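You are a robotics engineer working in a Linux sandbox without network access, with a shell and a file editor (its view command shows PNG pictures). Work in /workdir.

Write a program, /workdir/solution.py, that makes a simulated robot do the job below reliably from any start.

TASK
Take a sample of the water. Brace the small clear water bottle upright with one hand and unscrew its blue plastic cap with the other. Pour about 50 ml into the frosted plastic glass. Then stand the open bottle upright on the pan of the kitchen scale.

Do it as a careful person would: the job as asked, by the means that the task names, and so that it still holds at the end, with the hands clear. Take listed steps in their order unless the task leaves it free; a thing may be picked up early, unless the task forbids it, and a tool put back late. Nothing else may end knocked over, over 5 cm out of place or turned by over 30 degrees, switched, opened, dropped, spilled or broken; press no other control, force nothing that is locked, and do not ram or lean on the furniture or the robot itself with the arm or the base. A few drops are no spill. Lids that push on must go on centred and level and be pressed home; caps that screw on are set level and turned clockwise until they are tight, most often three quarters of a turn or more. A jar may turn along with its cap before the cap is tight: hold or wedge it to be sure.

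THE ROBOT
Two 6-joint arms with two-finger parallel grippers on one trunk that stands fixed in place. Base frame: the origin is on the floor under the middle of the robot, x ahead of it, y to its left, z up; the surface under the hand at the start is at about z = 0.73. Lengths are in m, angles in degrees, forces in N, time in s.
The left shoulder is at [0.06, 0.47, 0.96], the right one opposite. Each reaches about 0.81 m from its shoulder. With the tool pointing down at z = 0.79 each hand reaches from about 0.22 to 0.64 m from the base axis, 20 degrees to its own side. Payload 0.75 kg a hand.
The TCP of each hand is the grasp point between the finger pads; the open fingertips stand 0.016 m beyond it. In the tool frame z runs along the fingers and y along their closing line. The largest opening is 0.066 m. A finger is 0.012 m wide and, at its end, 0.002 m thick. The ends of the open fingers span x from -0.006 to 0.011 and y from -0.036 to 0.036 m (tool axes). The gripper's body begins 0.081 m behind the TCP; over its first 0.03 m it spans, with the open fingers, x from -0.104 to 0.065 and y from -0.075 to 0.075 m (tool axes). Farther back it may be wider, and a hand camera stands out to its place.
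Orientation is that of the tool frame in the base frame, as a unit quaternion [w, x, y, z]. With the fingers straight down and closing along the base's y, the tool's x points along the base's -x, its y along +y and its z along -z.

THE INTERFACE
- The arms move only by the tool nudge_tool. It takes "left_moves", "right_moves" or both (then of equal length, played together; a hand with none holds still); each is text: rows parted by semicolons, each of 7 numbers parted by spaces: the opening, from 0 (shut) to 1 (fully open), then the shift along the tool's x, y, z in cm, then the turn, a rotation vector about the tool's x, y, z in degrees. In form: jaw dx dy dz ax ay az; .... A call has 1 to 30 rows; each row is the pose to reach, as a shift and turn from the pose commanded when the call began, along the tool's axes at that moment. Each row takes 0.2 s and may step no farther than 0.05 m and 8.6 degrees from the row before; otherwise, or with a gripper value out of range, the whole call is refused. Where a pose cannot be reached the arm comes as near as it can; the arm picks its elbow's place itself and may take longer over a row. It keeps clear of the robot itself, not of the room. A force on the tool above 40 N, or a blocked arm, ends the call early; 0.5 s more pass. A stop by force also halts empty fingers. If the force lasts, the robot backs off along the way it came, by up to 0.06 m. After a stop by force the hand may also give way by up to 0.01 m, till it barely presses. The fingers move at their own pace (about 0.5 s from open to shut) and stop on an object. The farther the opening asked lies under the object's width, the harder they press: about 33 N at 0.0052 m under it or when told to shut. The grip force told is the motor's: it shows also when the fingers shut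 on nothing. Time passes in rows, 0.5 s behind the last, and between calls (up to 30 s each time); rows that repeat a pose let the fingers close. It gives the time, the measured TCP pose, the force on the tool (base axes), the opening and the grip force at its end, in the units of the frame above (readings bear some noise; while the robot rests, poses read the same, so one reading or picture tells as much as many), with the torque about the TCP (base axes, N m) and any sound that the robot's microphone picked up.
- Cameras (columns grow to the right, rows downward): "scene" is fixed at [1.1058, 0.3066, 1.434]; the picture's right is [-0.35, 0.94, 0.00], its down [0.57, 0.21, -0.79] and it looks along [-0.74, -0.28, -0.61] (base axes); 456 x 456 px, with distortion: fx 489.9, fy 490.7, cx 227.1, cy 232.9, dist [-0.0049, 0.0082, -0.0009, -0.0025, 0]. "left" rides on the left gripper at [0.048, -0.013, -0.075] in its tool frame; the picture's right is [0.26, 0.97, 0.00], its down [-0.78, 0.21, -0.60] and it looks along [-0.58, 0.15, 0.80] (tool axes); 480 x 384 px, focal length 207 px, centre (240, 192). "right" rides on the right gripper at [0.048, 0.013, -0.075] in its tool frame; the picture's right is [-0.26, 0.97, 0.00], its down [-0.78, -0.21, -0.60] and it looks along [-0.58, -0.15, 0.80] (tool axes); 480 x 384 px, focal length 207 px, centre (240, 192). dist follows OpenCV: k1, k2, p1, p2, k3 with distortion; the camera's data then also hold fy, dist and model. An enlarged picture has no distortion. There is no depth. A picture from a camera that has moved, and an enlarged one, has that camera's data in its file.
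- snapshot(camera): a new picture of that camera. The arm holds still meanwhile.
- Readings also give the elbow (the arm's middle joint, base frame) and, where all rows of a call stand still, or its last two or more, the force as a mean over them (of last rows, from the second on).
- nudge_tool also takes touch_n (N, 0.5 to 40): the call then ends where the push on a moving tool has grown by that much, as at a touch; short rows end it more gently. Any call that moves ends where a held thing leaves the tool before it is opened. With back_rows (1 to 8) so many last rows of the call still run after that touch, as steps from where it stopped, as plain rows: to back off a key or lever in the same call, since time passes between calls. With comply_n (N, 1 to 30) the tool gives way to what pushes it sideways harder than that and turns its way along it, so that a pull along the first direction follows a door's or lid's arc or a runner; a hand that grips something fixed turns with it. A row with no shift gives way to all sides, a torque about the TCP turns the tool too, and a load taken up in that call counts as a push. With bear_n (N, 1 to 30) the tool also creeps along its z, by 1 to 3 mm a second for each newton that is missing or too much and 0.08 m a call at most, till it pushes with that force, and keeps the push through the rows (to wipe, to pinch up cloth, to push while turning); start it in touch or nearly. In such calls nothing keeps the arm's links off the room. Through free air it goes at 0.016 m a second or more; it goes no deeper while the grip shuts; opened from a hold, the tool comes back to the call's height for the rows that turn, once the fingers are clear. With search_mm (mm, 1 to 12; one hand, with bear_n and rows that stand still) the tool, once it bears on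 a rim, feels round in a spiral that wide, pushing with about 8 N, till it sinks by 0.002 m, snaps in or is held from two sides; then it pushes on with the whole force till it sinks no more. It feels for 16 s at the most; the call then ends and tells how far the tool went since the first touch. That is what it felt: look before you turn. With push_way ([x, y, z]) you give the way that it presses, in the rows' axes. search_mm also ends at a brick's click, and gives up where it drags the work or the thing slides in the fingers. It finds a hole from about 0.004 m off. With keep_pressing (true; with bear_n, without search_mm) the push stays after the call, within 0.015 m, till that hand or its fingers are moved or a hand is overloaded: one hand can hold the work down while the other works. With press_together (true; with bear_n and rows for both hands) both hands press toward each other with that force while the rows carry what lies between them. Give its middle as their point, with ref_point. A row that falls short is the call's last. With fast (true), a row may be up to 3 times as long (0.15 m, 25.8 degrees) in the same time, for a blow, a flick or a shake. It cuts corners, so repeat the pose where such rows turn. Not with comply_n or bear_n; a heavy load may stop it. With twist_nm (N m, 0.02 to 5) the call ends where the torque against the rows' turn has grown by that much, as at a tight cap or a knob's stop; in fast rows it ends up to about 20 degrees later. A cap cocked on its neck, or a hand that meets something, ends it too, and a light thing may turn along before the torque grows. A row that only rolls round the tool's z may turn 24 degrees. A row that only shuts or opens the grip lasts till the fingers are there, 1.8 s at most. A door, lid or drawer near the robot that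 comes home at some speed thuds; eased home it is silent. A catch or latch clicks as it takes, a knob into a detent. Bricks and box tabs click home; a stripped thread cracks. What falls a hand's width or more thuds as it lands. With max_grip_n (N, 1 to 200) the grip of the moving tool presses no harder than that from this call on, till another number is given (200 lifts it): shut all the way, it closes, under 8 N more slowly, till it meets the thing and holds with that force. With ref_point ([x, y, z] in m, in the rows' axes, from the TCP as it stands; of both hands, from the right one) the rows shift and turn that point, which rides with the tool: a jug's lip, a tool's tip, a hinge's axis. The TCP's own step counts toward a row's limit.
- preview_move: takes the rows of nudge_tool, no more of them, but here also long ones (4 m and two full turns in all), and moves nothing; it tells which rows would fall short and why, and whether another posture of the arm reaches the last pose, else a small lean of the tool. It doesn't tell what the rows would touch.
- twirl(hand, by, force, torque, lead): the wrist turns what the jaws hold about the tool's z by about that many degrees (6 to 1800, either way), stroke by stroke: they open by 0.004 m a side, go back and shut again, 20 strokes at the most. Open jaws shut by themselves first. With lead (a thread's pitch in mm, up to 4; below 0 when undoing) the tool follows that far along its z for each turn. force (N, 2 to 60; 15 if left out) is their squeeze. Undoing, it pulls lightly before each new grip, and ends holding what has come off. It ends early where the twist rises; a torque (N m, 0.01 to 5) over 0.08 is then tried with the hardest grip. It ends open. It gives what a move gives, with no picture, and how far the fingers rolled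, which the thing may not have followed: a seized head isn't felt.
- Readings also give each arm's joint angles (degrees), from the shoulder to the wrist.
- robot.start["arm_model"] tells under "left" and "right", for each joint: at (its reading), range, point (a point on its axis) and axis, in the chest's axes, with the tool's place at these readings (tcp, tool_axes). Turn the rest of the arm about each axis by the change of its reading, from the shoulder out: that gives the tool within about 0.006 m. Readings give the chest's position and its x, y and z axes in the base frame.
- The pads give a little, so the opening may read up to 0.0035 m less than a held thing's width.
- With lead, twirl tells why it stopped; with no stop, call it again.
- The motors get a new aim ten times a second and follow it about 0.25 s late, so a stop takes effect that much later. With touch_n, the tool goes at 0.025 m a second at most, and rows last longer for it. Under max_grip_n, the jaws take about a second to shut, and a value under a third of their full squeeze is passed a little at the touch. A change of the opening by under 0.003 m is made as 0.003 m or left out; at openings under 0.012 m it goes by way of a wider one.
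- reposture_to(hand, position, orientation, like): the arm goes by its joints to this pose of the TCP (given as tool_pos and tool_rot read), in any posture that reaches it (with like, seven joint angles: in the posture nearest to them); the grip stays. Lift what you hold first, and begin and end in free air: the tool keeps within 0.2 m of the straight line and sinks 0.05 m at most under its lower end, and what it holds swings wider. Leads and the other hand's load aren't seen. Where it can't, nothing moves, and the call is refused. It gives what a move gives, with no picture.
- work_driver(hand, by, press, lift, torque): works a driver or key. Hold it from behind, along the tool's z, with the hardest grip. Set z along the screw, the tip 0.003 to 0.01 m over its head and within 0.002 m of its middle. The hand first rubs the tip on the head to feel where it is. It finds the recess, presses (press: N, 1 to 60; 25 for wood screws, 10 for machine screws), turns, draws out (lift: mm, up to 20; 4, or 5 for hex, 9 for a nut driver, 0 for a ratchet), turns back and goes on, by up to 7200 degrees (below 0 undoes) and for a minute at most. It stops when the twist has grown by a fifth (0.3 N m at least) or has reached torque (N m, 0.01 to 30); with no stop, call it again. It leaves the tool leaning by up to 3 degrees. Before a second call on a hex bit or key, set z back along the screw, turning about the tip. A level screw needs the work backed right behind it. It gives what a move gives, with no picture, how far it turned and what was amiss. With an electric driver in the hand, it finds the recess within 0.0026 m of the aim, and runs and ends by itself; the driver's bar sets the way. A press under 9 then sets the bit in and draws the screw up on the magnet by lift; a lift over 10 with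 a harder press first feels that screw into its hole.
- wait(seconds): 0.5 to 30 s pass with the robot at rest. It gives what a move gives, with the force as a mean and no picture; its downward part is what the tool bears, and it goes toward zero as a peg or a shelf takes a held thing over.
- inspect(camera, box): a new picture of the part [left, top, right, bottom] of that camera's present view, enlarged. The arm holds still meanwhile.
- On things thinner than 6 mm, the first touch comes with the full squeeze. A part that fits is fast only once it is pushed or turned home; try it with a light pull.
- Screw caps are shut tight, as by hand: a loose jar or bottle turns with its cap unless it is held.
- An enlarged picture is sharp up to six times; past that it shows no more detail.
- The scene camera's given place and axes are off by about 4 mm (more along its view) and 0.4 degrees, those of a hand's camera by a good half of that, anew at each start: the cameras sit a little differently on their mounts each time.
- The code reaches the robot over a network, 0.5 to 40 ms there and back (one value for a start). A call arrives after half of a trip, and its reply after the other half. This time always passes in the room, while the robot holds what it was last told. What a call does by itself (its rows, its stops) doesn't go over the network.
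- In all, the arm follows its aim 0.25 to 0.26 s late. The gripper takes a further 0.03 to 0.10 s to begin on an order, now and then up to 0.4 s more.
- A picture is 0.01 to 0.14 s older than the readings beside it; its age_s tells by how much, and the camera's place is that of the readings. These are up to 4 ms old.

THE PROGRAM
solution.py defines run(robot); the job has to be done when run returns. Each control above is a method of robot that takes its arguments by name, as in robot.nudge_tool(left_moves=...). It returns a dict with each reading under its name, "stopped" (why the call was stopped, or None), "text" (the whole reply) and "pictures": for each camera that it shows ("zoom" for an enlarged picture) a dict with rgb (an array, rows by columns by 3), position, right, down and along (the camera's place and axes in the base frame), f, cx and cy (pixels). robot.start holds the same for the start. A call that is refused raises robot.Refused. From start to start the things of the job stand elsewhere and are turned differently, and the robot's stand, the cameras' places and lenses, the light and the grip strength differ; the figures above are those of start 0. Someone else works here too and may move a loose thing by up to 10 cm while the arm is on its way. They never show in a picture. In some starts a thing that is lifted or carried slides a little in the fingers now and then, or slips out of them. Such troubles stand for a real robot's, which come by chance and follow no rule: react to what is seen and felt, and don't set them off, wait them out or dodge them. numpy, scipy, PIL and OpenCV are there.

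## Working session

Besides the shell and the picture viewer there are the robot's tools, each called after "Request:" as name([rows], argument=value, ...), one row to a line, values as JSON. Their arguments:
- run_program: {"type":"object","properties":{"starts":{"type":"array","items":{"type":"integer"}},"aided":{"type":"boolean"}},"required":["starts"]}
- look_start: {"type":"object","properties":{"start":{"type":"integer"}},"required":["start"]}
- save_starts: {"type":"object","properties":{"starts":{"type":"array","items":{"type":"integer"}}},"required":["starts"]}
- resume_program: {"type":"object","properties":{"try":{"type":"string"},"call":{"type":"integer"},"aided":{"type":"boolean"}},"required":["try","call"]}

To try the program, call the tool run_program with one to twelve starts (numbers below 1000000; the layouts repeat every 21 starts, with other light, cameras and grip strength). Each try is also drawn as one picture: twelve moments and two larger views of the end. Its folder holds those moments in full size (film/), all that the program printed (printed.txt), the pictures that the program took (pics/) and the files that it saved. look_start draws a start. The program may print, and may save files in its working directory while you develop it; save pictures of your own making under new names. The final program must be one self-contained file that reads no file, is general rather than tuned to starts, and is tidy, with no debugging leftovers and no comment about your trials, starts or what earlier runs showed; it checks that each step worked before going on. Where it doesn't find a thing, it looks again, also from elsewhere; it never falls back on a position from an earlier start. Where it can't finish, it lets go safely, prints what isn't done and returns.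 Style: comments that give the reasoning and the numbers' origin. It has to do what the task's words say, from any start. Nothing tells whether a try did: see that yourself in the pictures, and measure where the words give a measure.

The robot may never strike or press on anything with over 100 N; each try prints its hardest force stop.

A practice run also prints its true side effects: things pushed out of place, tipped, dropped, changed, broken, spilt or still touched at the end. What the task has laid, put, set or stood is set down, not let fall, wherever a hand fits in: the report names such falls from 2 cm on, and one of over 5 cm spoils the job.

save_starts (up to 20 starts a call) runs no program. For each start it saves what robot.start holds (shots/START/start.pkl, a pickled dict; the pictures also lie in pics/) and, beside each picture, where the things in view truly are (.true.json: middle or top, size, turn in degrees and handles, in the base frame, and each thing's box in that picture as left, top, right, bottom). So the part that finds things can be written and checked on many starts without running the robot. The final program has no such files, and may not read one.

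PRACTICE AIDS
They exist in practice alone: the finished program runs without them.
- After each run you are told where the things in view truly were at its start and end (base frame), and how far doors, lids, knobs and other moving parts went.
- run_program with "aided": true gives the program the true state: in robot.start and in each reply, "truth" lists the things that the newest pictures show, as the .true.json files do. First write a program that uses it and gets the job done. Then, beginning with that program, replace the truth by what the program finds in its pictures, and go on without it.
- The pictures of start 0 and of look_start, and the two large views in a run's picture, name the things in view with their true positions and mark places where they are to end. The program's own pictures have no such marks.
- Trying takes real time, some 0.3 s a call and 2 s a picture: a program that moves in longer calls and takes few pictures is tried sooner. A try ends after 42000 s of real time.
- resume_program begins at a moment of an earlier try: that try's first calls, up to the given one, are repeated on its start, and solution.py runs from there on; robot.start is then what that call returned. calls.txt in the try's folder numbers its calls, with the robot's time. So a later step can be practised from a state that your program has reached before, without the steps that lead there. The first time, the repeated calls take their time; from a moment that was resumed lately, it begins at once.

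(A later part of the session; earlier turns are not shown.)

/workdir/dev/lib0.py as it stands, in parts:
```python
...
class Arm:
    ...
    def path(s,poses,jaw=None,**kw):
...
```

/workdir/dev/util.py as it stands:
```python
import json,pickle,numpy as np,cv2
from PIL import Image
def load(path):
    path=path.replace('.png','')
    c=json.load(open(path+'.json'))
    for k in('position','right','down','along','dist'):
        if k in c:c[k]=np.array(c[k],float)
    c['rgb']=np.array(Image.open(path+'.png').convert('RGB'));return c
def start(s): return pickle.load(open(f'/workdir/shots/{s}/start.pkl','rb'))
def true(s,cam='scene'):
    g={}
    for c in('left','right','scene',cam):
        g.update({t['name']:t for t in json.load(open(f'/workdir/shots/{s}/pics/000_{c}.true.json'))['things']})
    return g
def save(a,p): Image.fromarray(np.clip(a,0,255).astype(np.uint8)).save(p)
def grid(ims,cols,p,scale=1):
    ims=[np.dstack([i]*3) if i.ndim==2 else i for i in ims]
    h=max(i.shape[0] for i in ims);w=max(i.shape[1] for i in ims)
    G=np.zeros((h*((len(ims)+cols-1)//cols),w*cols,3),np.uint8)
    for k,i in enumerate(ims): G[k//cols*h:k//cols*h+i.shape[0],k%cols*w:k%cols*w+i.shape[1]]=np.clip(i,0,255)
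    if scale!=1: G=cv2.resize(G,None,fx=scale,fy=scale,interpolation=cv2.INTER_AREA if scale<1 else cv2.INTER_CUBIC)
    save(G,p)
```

Request:
run_program(starts=[200,201,202,203,204,205,206,207,208,209,210,211])

```text
start 200: the program ran to its end; ended at 216 s after 265 calls; force stops 0; side effects: none; picture: runs/044_start200/film.png
truly, at the start (base frame, m): still water bottle middle [0.342, -0.067, 0.826], turned 147.0 degrees; frosted plastic glass middle [0.441, 0.177, 0.763], turned -149.0 degrees; kitchen scale pan top [0.61, 0.068, 0.748], turned 0.0 degrees; bottle cap middle [0.342, -0.067, 0.918], turned 147.0 degrees; wooden cube middle [0.555, 0.295, 0.75], turned -78.0 degrees; kitchen scale middle [0.61, 0.05, 0.739], turned 0.0 degrees; wooden cube middle [0.485, 0.41, 0.75], turned -49.0 degrees; wooden cube middle [0.585, 0.355, 0.75], turned -63.0 degrees
truly, at the end (base frame, m): still water bottle middle [0.61, 0.064, 0.844], turned -136.0 degrees; frosted plastic glass middle [0.441, 0.177, 0.763], turned -149.0 degrees; kitchen scale pan top [0.61, 0.068, 0.748], turned 0.0 degrees; plastic spoon middle [0.267, -0.496, 0.785], turned -149.0 degrees; large plastic mug middle [0.251, -0.489, 0.773], turned 120.0 degrees; kitchen scale middle [0.61, 0.05, 0.739], turned 0.0 degrees; kitchen scale tare button middle [0.665, -0.036, 0.749], slid to -0.0 (shut 0.0, open 0.002); wooden cube middle [0.555, 0.295, 0.75], turned -78.0 degrees; wooden cube middle [0.68, 0.212, 0.75], turned -82.0 degrees; bottle cap middle [0.431, -0.249, 0.738], turned -74.0 degrees; wooden cube middle [0.585, 0.355, 0.75], turned -63.0 degrees; wooden cube middle [0.485, 0.41, 0.75], turned -49.0 degrees
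truly, parts that move: kitchen scale tare button slides from 0 (shut) to 2 (open) mm: -0 at the start, -0 to -0 on the way, -0 at the end; measuring tape hook slides from 0 (shut) to 45 (open) mm: -0 at the start, -0 to -0 on the way, -0 at the end
poured 52 ml
done

start 201: the program ran to its end; ended at 253 s after 318 calls; force stops 0; side effects: none; picture: runs/044_start201/film.png
truly, at the start (base frame, m): still water bottle middle [0.397, -0.067, 0.826], turned 95.0 degrees; frosted plastic glass middle [0.362, 0.029, 0.763], turned -117.0 degrees; kitchen scale pan top [0.61, 0.068, 0.748], turned 0.0 degrees; bottle cap middle [0.397, -0.067, 0.918], turned 95.0 degrees; plastic spoon middle [0.267, -0.496, 0.785], turned -149.0 degrees; large plastic mug middle [0.251, -0.49, 0.773], turned 120.0 degrees
truly, at the end (base frame, m): still water bottle middle [0.61, 0.065, 0.844], turned 157.0 degrees; frosted plastic glass middle [0.362, 0.029, 0.763], turned -117.0 degrees; kitchen scale pan top [0.61, 0.068, 0.748], turned 0.0 degrees; plastic spoon middle [0.267, -0.496, 0.785], turned -149.0 degrees; large plastic mug middle [0.251, -0.49, 0.773], turned 120.0 degrees; kitchen scale middle [0.61, 0.05, 0.739], turned 0.0 degrees; wooden cube middle [0.555, 0.295, 0.75], turned -78.0 degrees; wooden cube middle [0.68, 0.212, 0.75], turned -82.0 degrees; bottle cap middle [0.391, -0.253, 0.738], turned -120.0 degrees; steel nail middle [0.307, -0.714, 0.835], turned -97.0 degrees; kitchen scale tare button middle [0.665, -0.036, 0.749], slid to -0.0 (shut 0.0, open 0.002); wooden cube middle [0.485, 0.41, 0.75], turned -49.0 degrees; steel nail middle [0.303, -0.758, 0.835], turned -97.0 degrees; funnel middle [0.85, 0.1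, 0.792], turned -70.0 degrees
truly, parts that move: kitchen scale tare button slides from 0 (shut) to 2 (open) mm: -0 at the start, -0 to -0 on the way, -0 at the end; measuring tape hook slides from 0 (shut) to 45 (open) mm: -0 at the start, -0 to -0 on the way, -0 at the end
poured 52 ml
done

start 202: the program ran to its end; ended at 239 s after 280 calls; force stops 0; side effects: none; picture: runs/044_start202/film.png
truly, at the start (base frame, m): still water bottle middle [0.466, -0.17, 0.826], turned 96.0 degrees; frosted plastic glass middle [0.419, 0.054, 0.763], turned 137.0 degrees; kitchen scale pan top [0.61, 0.068, 0.748], turned 0.0 degrees; bottle cap middle [0.466, -0.17, 0.918], turned 96.0 degrees; plastic spoon middle [0.267, -0.496, 0.785], turned -149.0 degrees; large plastic mug middle [0.251, -0.489, 0.773], turned 120.0 degrees
truly, at the end (base frame, m): still water bottle middle [0.606, 0.07, 0.844], turned 132.0 degrees; frosted plastic glass middle [0.419, 0.054, 0.763], turned 137.0 degrees; kitchen scale pan top [0.61, 0.068, 0.748], turned 0.0 degrees; plastic spoon middle [0.267, -0.496, 0.785], turned -149.0 degrees; large plastic mug middle [0.251, -0.489, 0.773], turned 120.0 degrees; kitchen scale middle [0.61, 0.05, 0.739], turned 0.0 degrees; wooden cube middle [0.555, 0.295, 0.75], turned -78.0 degrees; bottle cap middle [0.385, -0.334, 0.738], turned -132.0 degrees; wooden cube middle [0.68, 0.212, 0.75], turned -82.0 degrees; wooden cube middle [0.585, 0.355, 0.75], turned -63.0 degrees; kitchen scale tare button middle [0.665, -0.036, 0.749], slid to -0.0 (shut 0.0, open 0.002); wooden cube middle [0.485, 0.41, 0.75], turned -49.0 degrees; funnel middle [0.85, 0.1, 0.792], turned -70.0 degrees
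truly, parts that move: kitchen scale tare button slides from 0 (shut) to 2 (open) mm: -0 at the start, -0 to -0 on the way, -0 at the end; measuring tape hook slides from 0 (shut) to 45 (open) mm: -0 at the start, -0 to -0 on the way, -0 at the end
poured 51 ml
done

start 203: the program ran to its end; ended at 256 s after 297 calls; force stops 0; side effects: none; picture: runs/044_start203/film.png
truly, at the start (base frame, m): still water bottle middle [0.431, -0.112, 0.826], turned -145.0 degrees; frosted plastic glass middle [0.36, 0.031, 0.763], turned 27.0 degrees; kitchen scale pan top [0.61, 0.068, 0.748], turned 0.0 degrees; bottle cap middle [0.431, -0.112, 0.918], turned -145.0 degrees; wooden cube middle [0.555, 0.295, 0.75], turned -78.0 degrees; kitchen scale middle [0.61, 0.05, 0.739], turned 0.0 degrees; wooden cube middle [0.485, 0.41, 0.75], turned -49.0 degrees; wooden cube middle [0.585, 0.355, 0.75], turned -63.0 degrees; plastic spoon middle [0.267, -0.496, 0.785], turned -149.0 degrees
truly, at the end (base frame, m): still water bottle middle [0.606, 0.066, 0.844], turned -81.0 degrees; frosted plastic glass middle [0.36, 0.031, 0.763], turned 27.0 degrees; kitchen scale pan top [0.61, 0.068, 0.748], turned 0.0 degrees; plastic spoon middle [0.267, -0.496, 0.785], turned -149.0 degrees; large plastic mug middle [0.251, -0.49, 0.773], turned 120.0 degrees; kitchen scale middle [0.61, 0.05, 0.739], turned 0.0 degrees; wooden cube middle [0.555, 0.295, 0.75], turned -78.0 degrees; bottle cap middle [0.346, -0.275, 0.738], turned 4.0 degrees; steel nail middle [0.307, -0.714, 0.835], turned -97.0 degrees; kitchen scale tare button middle [0.665, -0.036, 0.749], slid to -0.0 (shut 0.0, open 0.002); wooden cube middle [0.485, 0.41, 0.75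], turned -49.0 degrees; funnel middle [0.85, 0.1, 0.792], turned -70.0 degrees
truly, parts that move: kitchen scale tare button slides from 0 (shut) to 2 (open) mm: -0 at the start, -0 to -0 on the way, -0 at the end; measuring tape hook slides from 0 (shut) to 45 (open) mm: -0 at the start, -0 to -0 on the way, -0 at the end
poured 51 ml
done

start 204: the program ran to its end; ended at 273 s after 296 calls; force stops 0; side effects: none; picture: runs/044_start204/film.png
truly, at the start (base frame, m): still water bottle middle [0.537, -0.165, 0.826], turned -115.0 degrees; frosted plastic glass middle [0.326, 0.076, 0.763], turned 106.0 degrees; kitchen scale pan top [0.61, 0.068, 0.748], turned 0.0 degrees; steel nail middle [0.303, -0.757, 0.835], turned -97.0 degrees; steel nail middle [0.308, -0.713, 0.835], turned -97.0 degrees; steel nail middle [0.295, -0.803, 0.835], turned -97.0 degrees; steel nail middle [0.291, -0.85, 0.835], turned -97.0 degrees; steel nail middle [0.285, -0.897, 0.835], turned -97.0 degrees; polystyrene foam block middle [0.3, -0.802, 0.776], turned -97.0 degrees; bottle cap middle [0.537, -0.165, 0.918], turned -115.0 degrees; tape lock slider middle [0.469, -0.747, 0.747], slid to 0.0 (shut 0.0, open 0.007); plastic spoon middle [0.267, -0.496, 0.785], turned -149.0 degrees; tape measure middle [0.501, -0.728, 0.747], turned -143.0 degrees; large plastic mug middle [0.251, -0.489, 0.773], turned 120.0 degrees; kitchen scale middle [0.61, 0.05, 0.739], turned 0.0 degrees; wooden cube middle [0.555, 0.295, 0.75], turned -78.0 degrees
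truly, at the end (base frame, m): still water bottle middle [0.607, 0.064, 0.844], turned -56.0 degrees; frosted plastic glass middle [0.326, 0.076, 0.763], turned 106.0 degrees; kitchen scale pan top [0.61, 0.068, 0.748], turned 0.0 degrees; steel nail middle [0.303, -0.757, 0.835], turned -97.0 degrees; steel nail middle [0.308, -0.713, 0.835], turned -97.0 degrees; steel nail middle [0.295, -0.803, 0.835], turned -97.0 degrees; steel nail middle [0.291, -0.85, 0.835], turned -97.0 degrees; steel nail middle [0.285, -0.897, 0.835], turned -97.0 degrees; polystyrene foam block middle [0.3, -0.802, 0.776], turned -97.0 degrees; kitchen scale middle [0.61, 0.05, 0.739], turned 0.0 degrees; wooden cube middle [0.555, 0.295, 0.75], turned -78.0 degrees; wooden cube middle [0.68, 0.212, 0.75], turned -82.0 degrees; wooden cube middle [0.585, 0.355, 0.75], turned -63.0 degrees; plastic spoon middle [0.267, -0.496, 0.785], turned -149.0 degrees; kitchen scale tare button middle [0.665, -0.036, 0.749], slid to -0.0 (shut 0.0, open 0.002); large plastic mug middle [0.251, -0.489, 0.773], turned 120.0 degrees
truly, parts that move: tape lock slider slides from 0 (shut) to 7 (open) mm: 0 at the start, 0 to 0 on the way, 0 at the end; measuring tape hook slides from 0 (shut) to 45 (open) mm: -0 at the start, -0 to -0 on the way, -0 at the end; kitchen scale tare button slides from 0 (shut) to 2 (open) mm: -0 at the start, -0 to -0 on the way, -0 at the end
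poured 50 ml
done

start 205: the program ran to its end; ended at 220 s after 291 calls; force stops 0; side effects: none; picture: runs/044_start205/film.png
truly, at the start (base frame, m): still water bottle middle [0.356, -0.112, 0.826], turned -3.0 degrees; frosted plastic glass middle [0.365, 0.202, 0.763], turned -58.0 degrees; kitchen scale pan top [0.61, 0.118, 0.748], turned 0.0 degrees; bottle cap middle [0.356, -0.112, 0.918], turned -3.0 degrees; plastic spoon middle [0.267, -0.446, 0.785], turned -149.0 degrees; large plastic mug middle [0.251, -0.439, 0.773], turned 120.0 degrees
truly, at the end (base frame, m): still water bottle middle [0.608, 0.123, 0.844], turned 38.0 degrees; frosted plastic glass middle [0.365, 0.202, 0.763], turned -58.0 degrees; kitchen scale pan top [0.61, 0.118, 0.748], turned 0.0 degrees; plastic spoon middle [0.267, -0.446, 0.785], turned -149.0 degrees; large plastic mug middle [0.251, -0.439, 0.773], turned 120.0 degrees; kitchen scale middle [0.61, 0.1, 0.739], turned 0.0 degrees; wooden cube middle [0.555, 0.345, 0.75], turned -78.0 degrees; bottle cap middle [0.384, -0.332, 0.738], turned 130.0 degrees; steel nail middle [0.308, -0.663, 0.835], turned -97.0 degrees; wooden cube middle [0.68, 0.262, 0.75], turned -82.0 degrees; wooden cube middle [0.585, 0.405, 0.75], turned -63.0 degrees; kitchen scale tare button middle [0.665, 0.014, 0.749], slid to -0.0 (shut 0.0, open 0.002); wooden cube middle [0.485, 0.46, 0.75], turned -49.0 degrees; wooden cube middle [0.69, 0.452, 0.75], turned -112.0 degrees; tape measure middle [0.501, -0.678, 0.747], turned -143.0 degrees; tape lock slider middle [0.469, -0.697, 0.747], slid to 0.0 (shut 0.0, open 0.007)
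truly, parts that move: tape lock slider slides from 0 (shut) to 7 (open) mm: 0 at the start, 0 to 0 on the way, 0 at the end; measuring tape hook slides from 0 (shut) to 45 (open) mm: -0 at the start, -0 to -0 on the way, -0 at the end; kitchen scale tare button slides from 0 (shut) to 2 (open) mm: -0 at the start, -0 to -0 on the way, -0 at the end
poured 52 ml
done

start 206: the program ran to its end; ended at 207 s after 258 calls; force stops 0; side effects: none; picture: runs/044_start206/film.png
truly, at the start (base frame, m): still water bottle middle [0.339, -0.116, 0.826], turned 38.0 degrees; frosted plastic glass middle [0.455, 0.156, 0.763], turned 36.0 degrees; kitchen scale pan top [0.61, 0.068, 0.748], turned 0.0 degrees; bottle cap middle [0.339, -0.116, 0.918], turned 38.0 degrees; plastic spoon middle [0.267, -0.496, 0.785], turned -149.0 degrees; large plastic mug middle [0.251, -0.489, 0.773], turned 120.0 degrees; kitchen scale tare button middle [0.665, -0.036, 0.749], slid to -0.0 (shut 0.0, open 0.002); kitchen scale middle [0.61, 0.05, 0.739], turned 0.0 degrees
truly, at the end (base frame, m): still water bottle middle [0.609, 0.067, 0.844], turned 67.0 degrees; frosted plastic glass middle [0.455, 0.156, 0.763], turned 36.0 degrees; kitchen scale pan top [0.61, 0.068, 0.748], turned 0.0 degrees; plastic spoon middle [0.267, -0.496, 0.785], turned -149.0 degrees; large plastic mug middle [0.251, -0.489, 0.773], turned 120.0 degrees; kitchen scale middle [0.61, 0.05, 0.739], turned 0.0 degrees; bottle cap middle [0.389, -0.318, 0.738], turned 172.0 degrees; steel nail middle [0.308, -0.713, 0.835], turned -97.0 degrees; kitchen scale tare button middle [0.665, -0.036, 0.749], slid to -0.0 (shut 0.0, open 0.002); funnel middle [0.85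, 0.1, 0.792], turned -70.0 degrees; sorting tray middle [0.83, 0.31, 0.745], turned -87.0 degrees
truly, parts that move: kitchen scale tare button slides from 0 (shut) to 2 (open) mm: -0 at the start, -0 to -0 on the way, -0 at the end; measuring tape hook slides from 0 (shut) to 45 (open) mm: -0 at the start, -0 to -0 on the way, -0 at the end
poured 55 ml
done

start 207: the program ran to its end; ended at 207 s after 266 calls; force stops 0; side effects: none; picture: runs/044_start207/film.png
truly, at the start (base frame, m): still water bottle middle [0.317, -0.115, 0.826], turned 33.0 degrees; frosted plastic glass middle [0.395, 0.131, 0.763], turned 151.0 degrees; kitchen scale pan top [0.61, 0.068, 0.748], turned 0.0 degrees; bottle cap middle [0.317, -0.115, 0.918], turned 33.0 degrees; plastic spoon middle [0.267, -0.496, 0.785], turned -149.0 degrees
truly, at the end (base frame, m): still water bottle middle [0.608, 0.07, 0.844], turned 67.0 degrees; frosted plastic glass middle [0.395, 0.131, 0.763], turned 151.0 degrees; kitchen scale pan top [0.61, 0.068, 0.748], turned 0.0 degrees; plastic spoon middle [0.267, -0.496, 0.785], turned -149.0 degrees; large plastic mug middle [0.251, -0.49, 0.773], turned 120.0 degrees; wooden cube middle [0.555, 0.295, 0.75], turned -78.0 degrees; kitchen scale middle [0.61, 0.05, 0.739], turned 0.0 degrees; wooden cube middle [0.68, 0.212, 0.75], turned -82.0 degrees; bottle cap middle [0.374, -0.31, 0.738], turned 153.0 degrees; wooden cube middle [0.585, 0.355, 0.75], turned -63.0 degrees; steel nail middle [0.307, -0.714, 0.835], turned -97.0 degrees; kitchen scale tare button middle [0.665, -0.036, 0.749], slid to -0.0 (shut 0.0, open 0.002); wooden cube middle [0.485, 0.41, 0.75], turned -49.0 degrees; wooden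 cube middle [0.69, 0.402, 0.75], turned -112.0 degrees; funnel middle [0.85, 0.1, 0.792], turned -70.0 degrees
truly, parts that move: kitchen scale tare button slides from 0 (shut) to 2 (open) mm: -0 at the start, -0 to -0 on the way, -0 at the end; measuring tape hook slides from 0 (shut) to 45 (open) mm: -0 at the start, -0 to -0 on the way, -0 at the end
poured 52 ml
done

start 208: the program ran to its end; ended at 278 s after 330 calls; force stops 0; side effects: none; picture: runs/044_start208/film.png
truly, at the start (base frame, m): still water bottle middle [0.546, -0.194, 0.826], turned 61.0 degrees; frosted plastic glass middle [0.452, -0.067, 0.763], turned 159.0 degrees; kitchen scale pan top [0.61, 0.068, 0.748], turned 0.0 degrees; bottle cap middle [0.546, -0.194, 0.918], turned 61.0 degrees
truly, at the end (base frame, m): still water bottle middle [0.608, 0.071, 0.844], turned 135.0 degrees; frosted plastic glass middle [0.452, -0.067, 0.763], turned 159.0 degrees; kitchen scale pan top [0.61, 0.068, 0.748], turned 0.0 degrees; plastic spoon middle [0.267, -0.496, 0.785], turned -149.0 degrees; large plastic mug middle [0.251, -0.489, 0.773], turned 120.0 degrees; kitchen scale middle [0.61, 0.05, 0.739], turned 0.0 degrees; bottle cap middle [0.407, -0.317, 0.738], turned -139.0 degrees; steel nail middle [0.308, -0.713, 0.835], turned -97.0 degrees; kitchen scale tare button middle [0.665, -0.036, 0.749], slid to -0.0 (shut 0.0, open 0.002); funnel middle [0.85, 0.1, 0.792], turned -70.0 degrees; measuring tape hook middle [0.461, -0.719, 0.747], slid to -0.0 (shut 0.0, open 0.045)
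truly, parts that move: kitchen scale tare button slides from 0 (shut) to 2 (open) mm: -0 at the start, -0 to -0 on the way, -0 at the end; measuring tape hook slides from 0 (shut) to 45 (open) mm: -0 at the start, -0 to -0 on the way, -0 at the end
taking the bottle anew: the bottle has slipped
poured 51 ml
done

start 209: the program ran to its end; ended at 246 s after 297 calls; force stops 0; side effects: none; picture: runs/044_start209/film.png
truly, at the start (base frame, m): still water bottle middle [0.458, -0.02, 0.826], turned -60.0 degrees; frosted plastic glass middle [0.462, 0.113, 0.763], turned -155.0 degrees; kitchen scale pan top [0.66, 0.118, 0.748], turned 0.0 degrees; bottle cap middle [0.458, -0.02, 0.918], turned -60.0 degrees; plastic spoon middle [0.317, -0.446, 0.785], turned -149.0 degrees
truly, at the end (base frame, m): still water bottle middle [0.661, 0.117, 0.844], turned -25.0 degrees; frosted plastic glass middle [0.462, 0.113, 0.763], turned -155.0 degrees; kitchen scale pan top [0.66, 0.118, 0.748], turned 0.0 degrees; plastic spoon middle [0.317, -0.446, 0.785], turned -149.0 degrees; large plastic mug middle [0.301, -0.439, 0.773], turned 120.0 degrees; kitchen scale middle [0.66, 0.1, 0.739], turned 0.0 degrees; steel nail middle [0.358, -0.663, 0.835], turned -97.0 degrees; wooden cube middle [0.605, 0.345, 0.75], turned -78.0 degrees; wooden cube middle [0.73, 0.262, 0.75], turned -82.0 degrees; steel nail middle [0.353, -0.707, 0.835], turned -97.0 degrees; wooden cube middle [0.635, 0.405, 0.75], turned -63.0 degrees; kitchen scale tare button middle [0.715, 0.014, 0.749], slid to -0.0 (shut 0.0, open 0.002); wooden cube middle [0.535, 0.46, 0.75], turned -49.0 degrees; wooden cube middle [0.74, 0.452, 0.75], turned -112.0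 degrees; polystyrene foam block middle [0.35, -0.752, 0.776], turned -97.0 degrees; funnel middle [0.9, 0.15, 0.792], turned -70.0 degrees
truly, parts that move: tape lock slider slides from 0 (shut) to 7 (open) mm: 0 at the start, 0 to 0 on the way, 0 at the end; kitchen scale tare button slides from 0 (shut) to 2 (open) mm: -0 at the start, -0 to -0 on the way, -0 at the end; measuring tape hook slides from 0 (shut) to 45 (open) mm: -0 at the start, -0 to -0 on the way, -0 at the end
poured 52 ml
done

start 210: the program ran to its end; ended at 276 s after 311 calls; force stops 0; side effects: none; picture: runs/044_start210/film.png
truly, at the start (base frame, m): still water bottle middle [0.479, -0.165, 0.826], turned -103.0 degrees; frosted plastic glass middle [0.501, 0.269, 0.763], turned -34.0 degrees; kitchen scale pan top [0.66, 0.118, 0.748], turned 0.0 degrees; bottle cap middle [0.479, -0.165, 0.918], turned -103.0 degrees; plastic spoon middle [0.317, -0.446, 0.785], turned -149.0 degrees; large plastic mug middle [0.301, -0.439, 0.773], turned 120.0 degrees
truly, at the end (base frame, m): still water bottle middle [0.664, 0.119, 0.844], turned -44.0 degrees; frosted plastic glass middle [0.501, 0.269, 0.763], turned -34.0 degrees; kitchen scale pan top [0.66, 0.118, 0.748], turned 0.0 degrees; plastic spoon middle [0.317, -0.446, 0.785], turned -149.0 degrees; large plastic mug middle [0.301, -0.439, 0.773], turned 120.0 degrees; kitchen scale middle [0.66, 0.1, 0.739], turned 0.0 degrees; steel nail middle [0.358, -0.663, 0.835], turned -97.0 degrees; wooden cube middle [0.605, 0.345, 0.75], turned -78.0 degrees; wooden cube middle [0.73, 0.262, 0.75], turned -82.0 degrees; bottle cap middle [0.47, -0.29, 0.738], turned 44.0 degrees; steel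 nail middle [0.353, -0.707, 0.835], turned -97.0 degrees; kitchen scale tare button middle [0.715, 0.014, 0.749], slid to -0.0 (shut 0.0, open 0.002); wooden cube middle [0.635, 0.405, 0.75], turned -63.0 degrees; wooden cube middle [0.536, 0.461, 0.75], turned -49.0 degrees; polystyrene foam block middle [0.35, -0.752, 0.776], turned -97.0 degrees; funnel middle [0.9, 0.15, 0.792], turned -70.0 degrees
truly, parts that move: tape lock slider slides from 0 (shut) to 7 (open) mm: 0 at the start, 0 to 0 on the way, 0 at the end; kitchen scale tare button slides from 0 (shut) to 2 (open) mm: -0 at the start, -0 to -0 on the way, -0 at the end; measuring tape hook slides from 0 (shut) to 45 (open) mm: -0 at the start, -0 to -0 on the way, -0 at the end
poured 52 ml
done

start 211: the program ran to its end; ended at 260 s after 303 calls; force stops 0; side effects: none; picture: runs/044_start211/film.png
truly, at the start (base frame, m): still water bottle middle [0.576, -0.134, 0.826], turned -165.0 degrees; frosted plastic glass middle [0.492, 0.242, 0.763], turned -125.0 degrees; kitchen scale pan top [0.66, 0.118, 0.748], turned 0.0 degrees; bottle cap middle [0.576, -0.134, 0.918], turned -165.0 degrees; plastic spoon middle [0.317, -0.446, 0.785], turned -149.0 degrees; large plastic mug middle [0.301, -0.439, 0.773], turned 120.0 degrees
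truly, at the end (base frame, m): still water bottle middle [0.66, 0.12, 0.844], turned -94.0 degrees; frosted plastic glass middle [0.492, 0.242, 0.763], turned -125.0 degrees; kitchen scale pan top [0.66, 0.118, 0.748], turned 0.0 degrees; plastic spoon middle [0.317, -0.446, 0.785], turned -149.0 degrees; large plastic mug middle [0.301, -0.439, 0.773], turned 120.0 degrees; kitchen scale middle [0.66, 0.1, 0.739], turned 0.0 degrees; steel nail middle [0.358, -0.663, 0.835], turned -97.0 degrees; wooden cube middle [0.605, 0.345, 0.75], turned -78.0 degrees; kitchen scale tare button middle [0.715, 0.014, 0.749], slid to -0.0 (shut 0.0, open 0.002); steel nail middle [0.353, -0.707, 0.835], turned -97.0 degrees; wooden cube middle [0.73, 0.262, 0.75], turned -82.0 degrees; bottle cap middle [0.451, -0.272, 0.738], turned -6.0 degrees; wooden cube middle [0.635, 0.405, 0.75], turned -63.0 degrees; wooden cube middle [0.535, 0.46, 0.75], turned -49.0 degrees; polystyrene foam block middle [0.35, -0.752, 0.776], turned -97.0 degrees; tape lock slider middle [0.519, -0.697, 0.747], slid to 0.0 (shut 0.0, open 0.007)
truly, parts that move: tape lock slider slides from 0 (shut) to 7 (open) mm: 0 at the start, 0 to 0 on the way, 0 at the end; kitchen scale tare button slides from 0 (shut) to 2 (open) mm: -0 at the start, -0 to -0 on the way, -0 at the end; measuring tape hook slides from 0 (shut) to 45 (open) mm: -0 at the start, -0 to -0 on the way, -0 at the end
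poured 50 ml
done
```

```bash
cd /workdir && ls runs/044_start200/pics | tail -30; ls runs/044_start200/film; tail -32 runs/044_start200/calls.txt | cut -c1-170
```

```text
264_zoom.json
264_zoom.png
265_zoom.json
265_zoom.png
266_zoom.json
266_zoom.png
267_zoom.json
267_zoom.png
268_zoom.json
268_zoom.png
269_zoom.json
269_zoom.png
270_zoom.json
270_zoom.png
272_zoom.json
272_zoom.png
273_zoom.json
273_zoom.png
274_zoom.json
274_zoom.png
280_left.json
280_left.png
281_zoom.json
281_zoom.png
283_left.json
283_left.png
284_zoom.json
284_zoom.png
291_left.json
291_left.png
00_0s.png
01_16s.png
02_29s.png
03_54s.png
04_70s.png
05_90s.png
06_101s.png
07_121s.png
08_148s.png
09_173s.png
10_193s.png
11_216s.png
234 184.8 s inspect
235 185.0 s inspect
236 185.1 s inspect
237 185.2 s inspect
238 185.4 s inspect
239 185.5 s inspect
240 185.7 s inspect
241 185.8 s inspect
242 186.0 s inspect
243 186.1 s inspect
244 186.2 s inspect
245 186.4 s inspect
246 187.3 s nudge_tool
247 188.2 s inspect
248 188.4 s inspect
249 188.7 s inspect
250 190.3 s nudge_tool
251 193.1 s nudge_tool
252 194.2 s nudge_tool
253 198.3 s nudge_tool
254 198.3 s snapshot
255 198.5 s inspect
256 203.0 s nudge_tool
257 203.0 s snapshot
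258 203.1 s inspect
259 205.5 s nudge_tool
260 207.8 s nudge_tool
261 209.5 s nudge_tool
262 212.7 s nudge_tool
263 213.6 s nudge_tool
264 213.6 s snapshot
265 216.3 s nudge_tool
```

View /workdir/runs/044_start210/film.png

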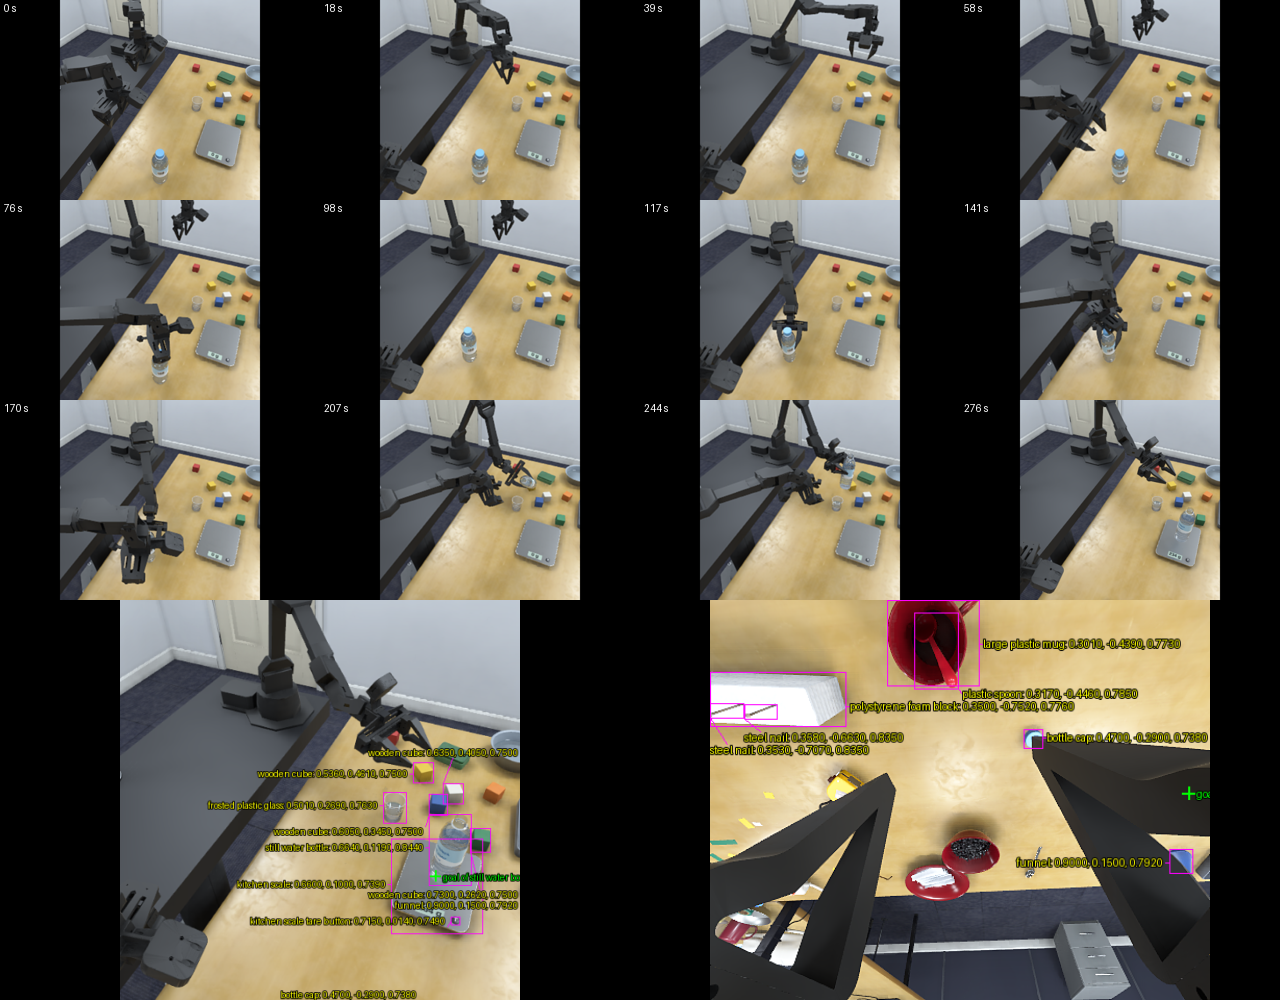

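```bash
cd /workdir && cat > dev/last.py <<'EOF'
"""Montage of each try's last gauge picture (the last zoom from the right hand's camera) and of its end."""
import sys,glob,json,cv2,numpy as np; sys.path.insert(0,'dev')
from util import grid
ims=[];ends=[]
for d in sys.argv[1:]:
    scene=np.array(json.load(open(d+'/pics/000_scene.json'))['position'])
    best=None
    fs=sorted(glob.glob(d+'/pics/*_zoom.json'),key=lambda f:int(f.split('/')[-1].split('_')[0]))
    pos=[np.array(json.load(open(f))['position']) for f in fs]
    # the gauge's place is the one most zooms were taken from
    cnt=[sum(np.linalg.norm(p-q)<0.01 for q in pos) for p in pos]
    g=pos[int(np.argmax(cnt))]
    best=[f for f,p in zip(fs,pos) if np.linalg.norm(p-g)<0.01][-1]
    im=cv2.resize(cv2.imread(best[:-5]+'.png'),(480,480))[...,::-1].copy()
    p=[l.strip() for l in open(d+'/printed.txt') if l.startswith('poured')]
    cv2.putText(im,d[14:]+' '+(p[-1] if p else '-')+' #'+best.split('/')[-1][:3],(5,25),0,.8,(255,255,0),2); ims.append(im)
    e=cv2.resize(cv2.imread(sorted(glob.glob(d+'/film/*.png'))[-1]),(480,480))[...,::-1].copy()
    cv2.putText(e,d[14:],(5,25),0,.8,(255,255,0),2); ends.append(e)
grid(ims,4,'/tmp/m.png',1.0); grid(ends,4,'/tmp/e.png',1.0)
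EOF
python dev/last.py runs/044_*; ls runs/044_start210/film; ls runs/044_start210/pics | grep scene
```

```text
00_0s.png
01_18s.png
02_39s.png
03_58s.png
04_76s.png
05_98s.png
06_117s.png
07_141s.png
08_170s.png
09_207s.png
10_244s.png
11_276s.png
000_scene.json
000_scene.png
011_scene.json
011_scene.png
```

View /tmp/m.png

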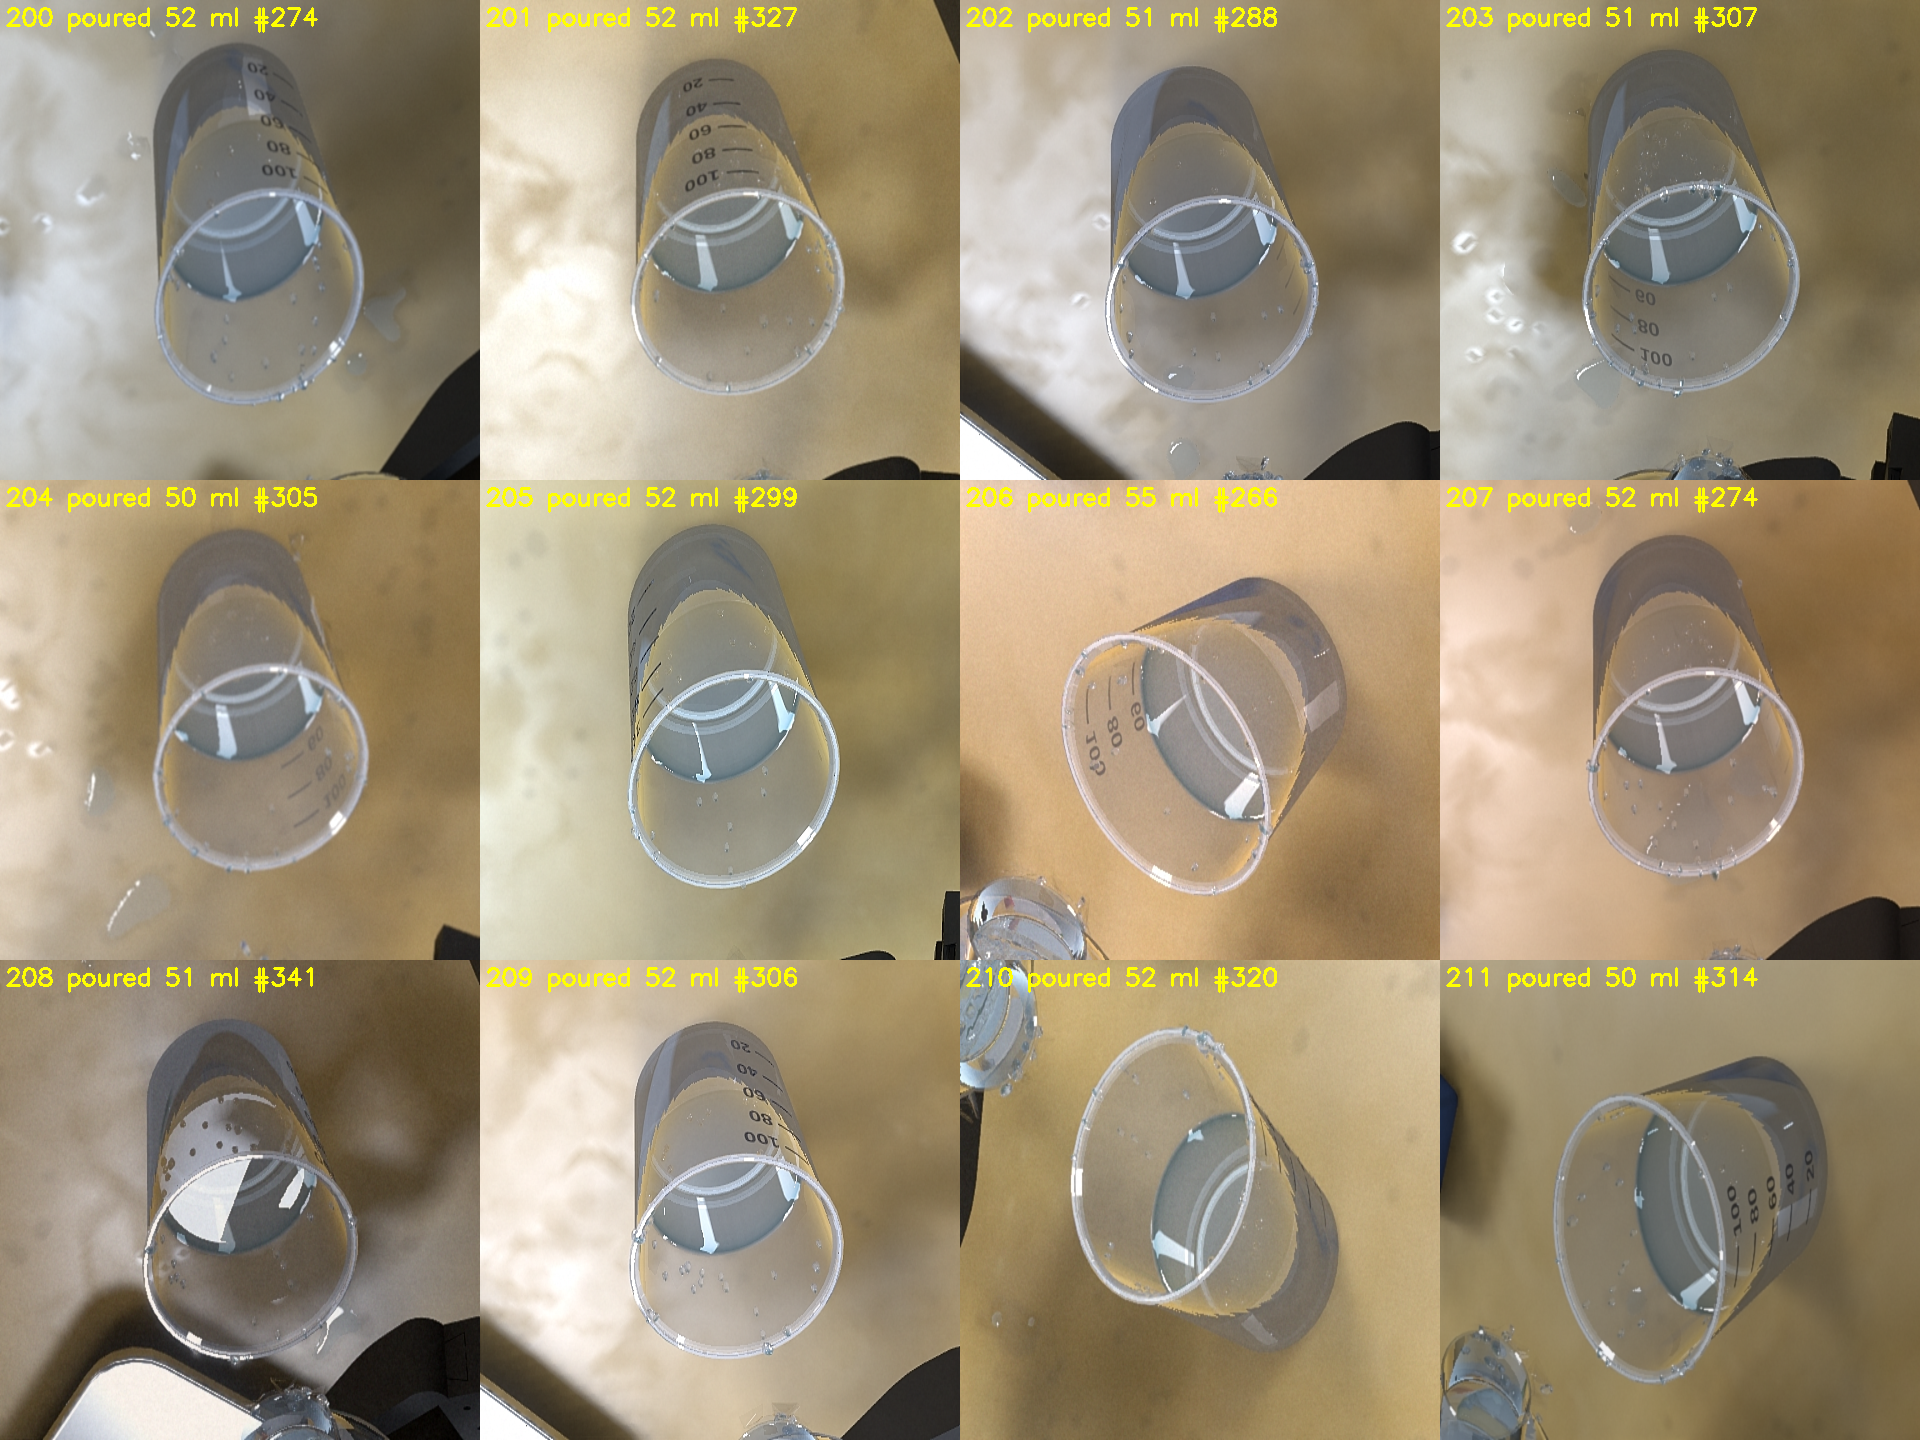

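View /tmp/e.png

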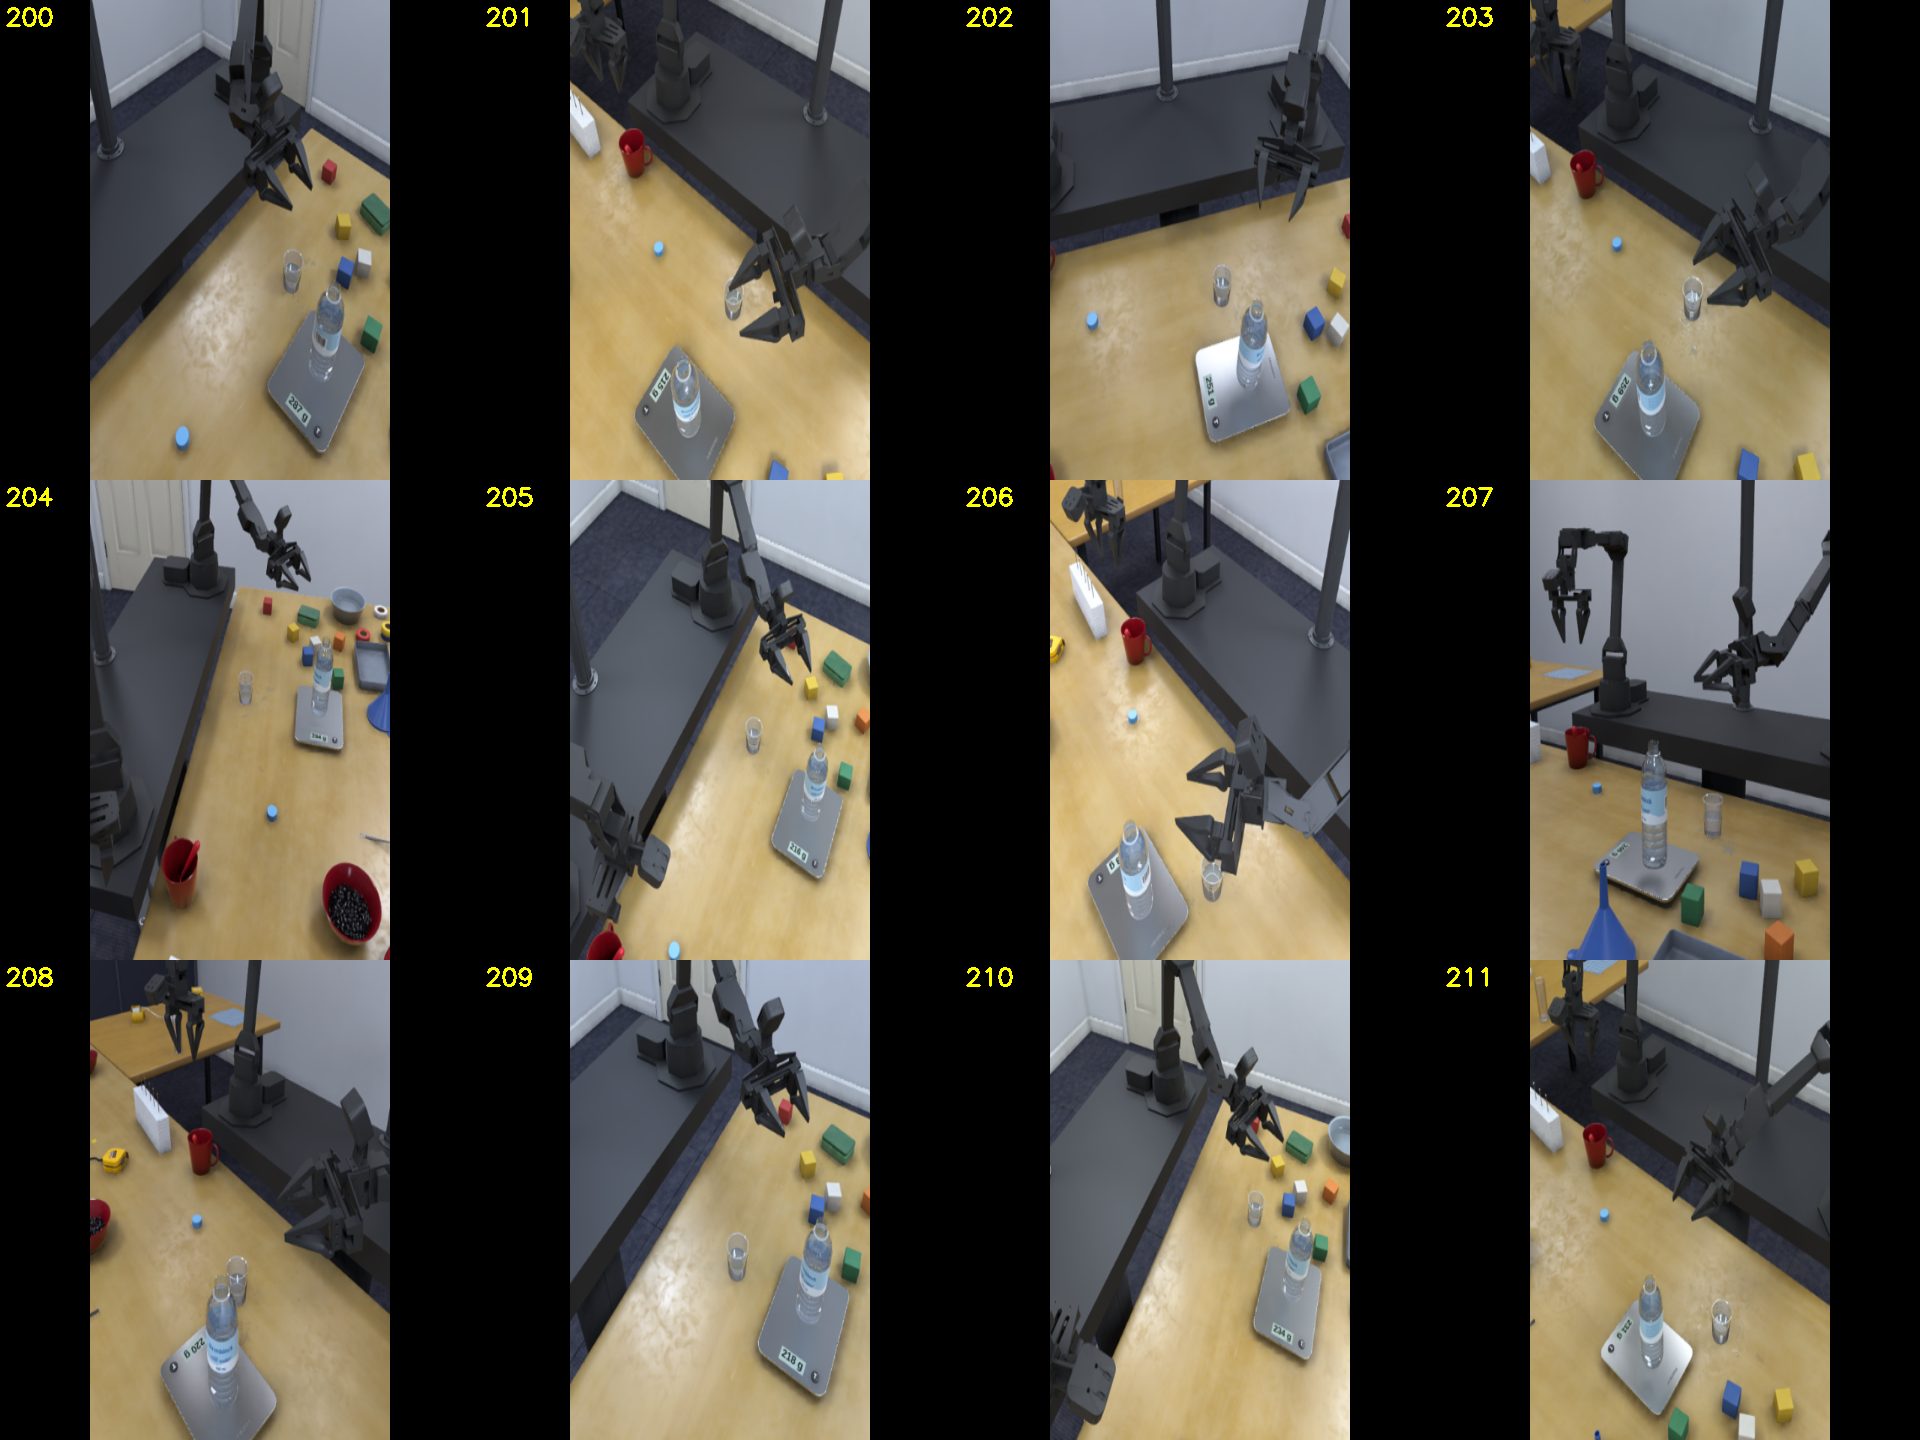

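```bash
cd /workdir && python - <<'EOF'
import json,glob
for s in (0,21,105):
    for f in sorted(glob.glob(f'shots/{s}/**/*scene*.true.json',recursive=True)):
        t=json.load(open(f))
        t=t if isinstance(t,list) else t.get('things',t)
        print(s,[(x.get('middle')) for x in t if 'cube' in str(x.get('name',x.get('thing','')))])
EOF
python - <<'EOF'
import cv2,numpy as np
d='/workdir/runs/044_start210/film/'
ims=[cv2.imread(d+f) for f in ('00_0s.png','09_207s.png','10_244s.png','11_276s.png')]
print(ims[0].shape)
h,w=ims[0].shape[:2]
cv2.imwrite('/tmp/c.png',np.hstack([cv2.resize(i[int(.2*h):int(.65*h),int(.52*w):int(.82*w)],None,fx=3,fy=3,interpolation=cv2.INTER_CUBIC) for i in ims]))
EOF
```

```text
0 [None]
21 [None]
105 []
(400, 640, 3)
```

View /tmp/c.png

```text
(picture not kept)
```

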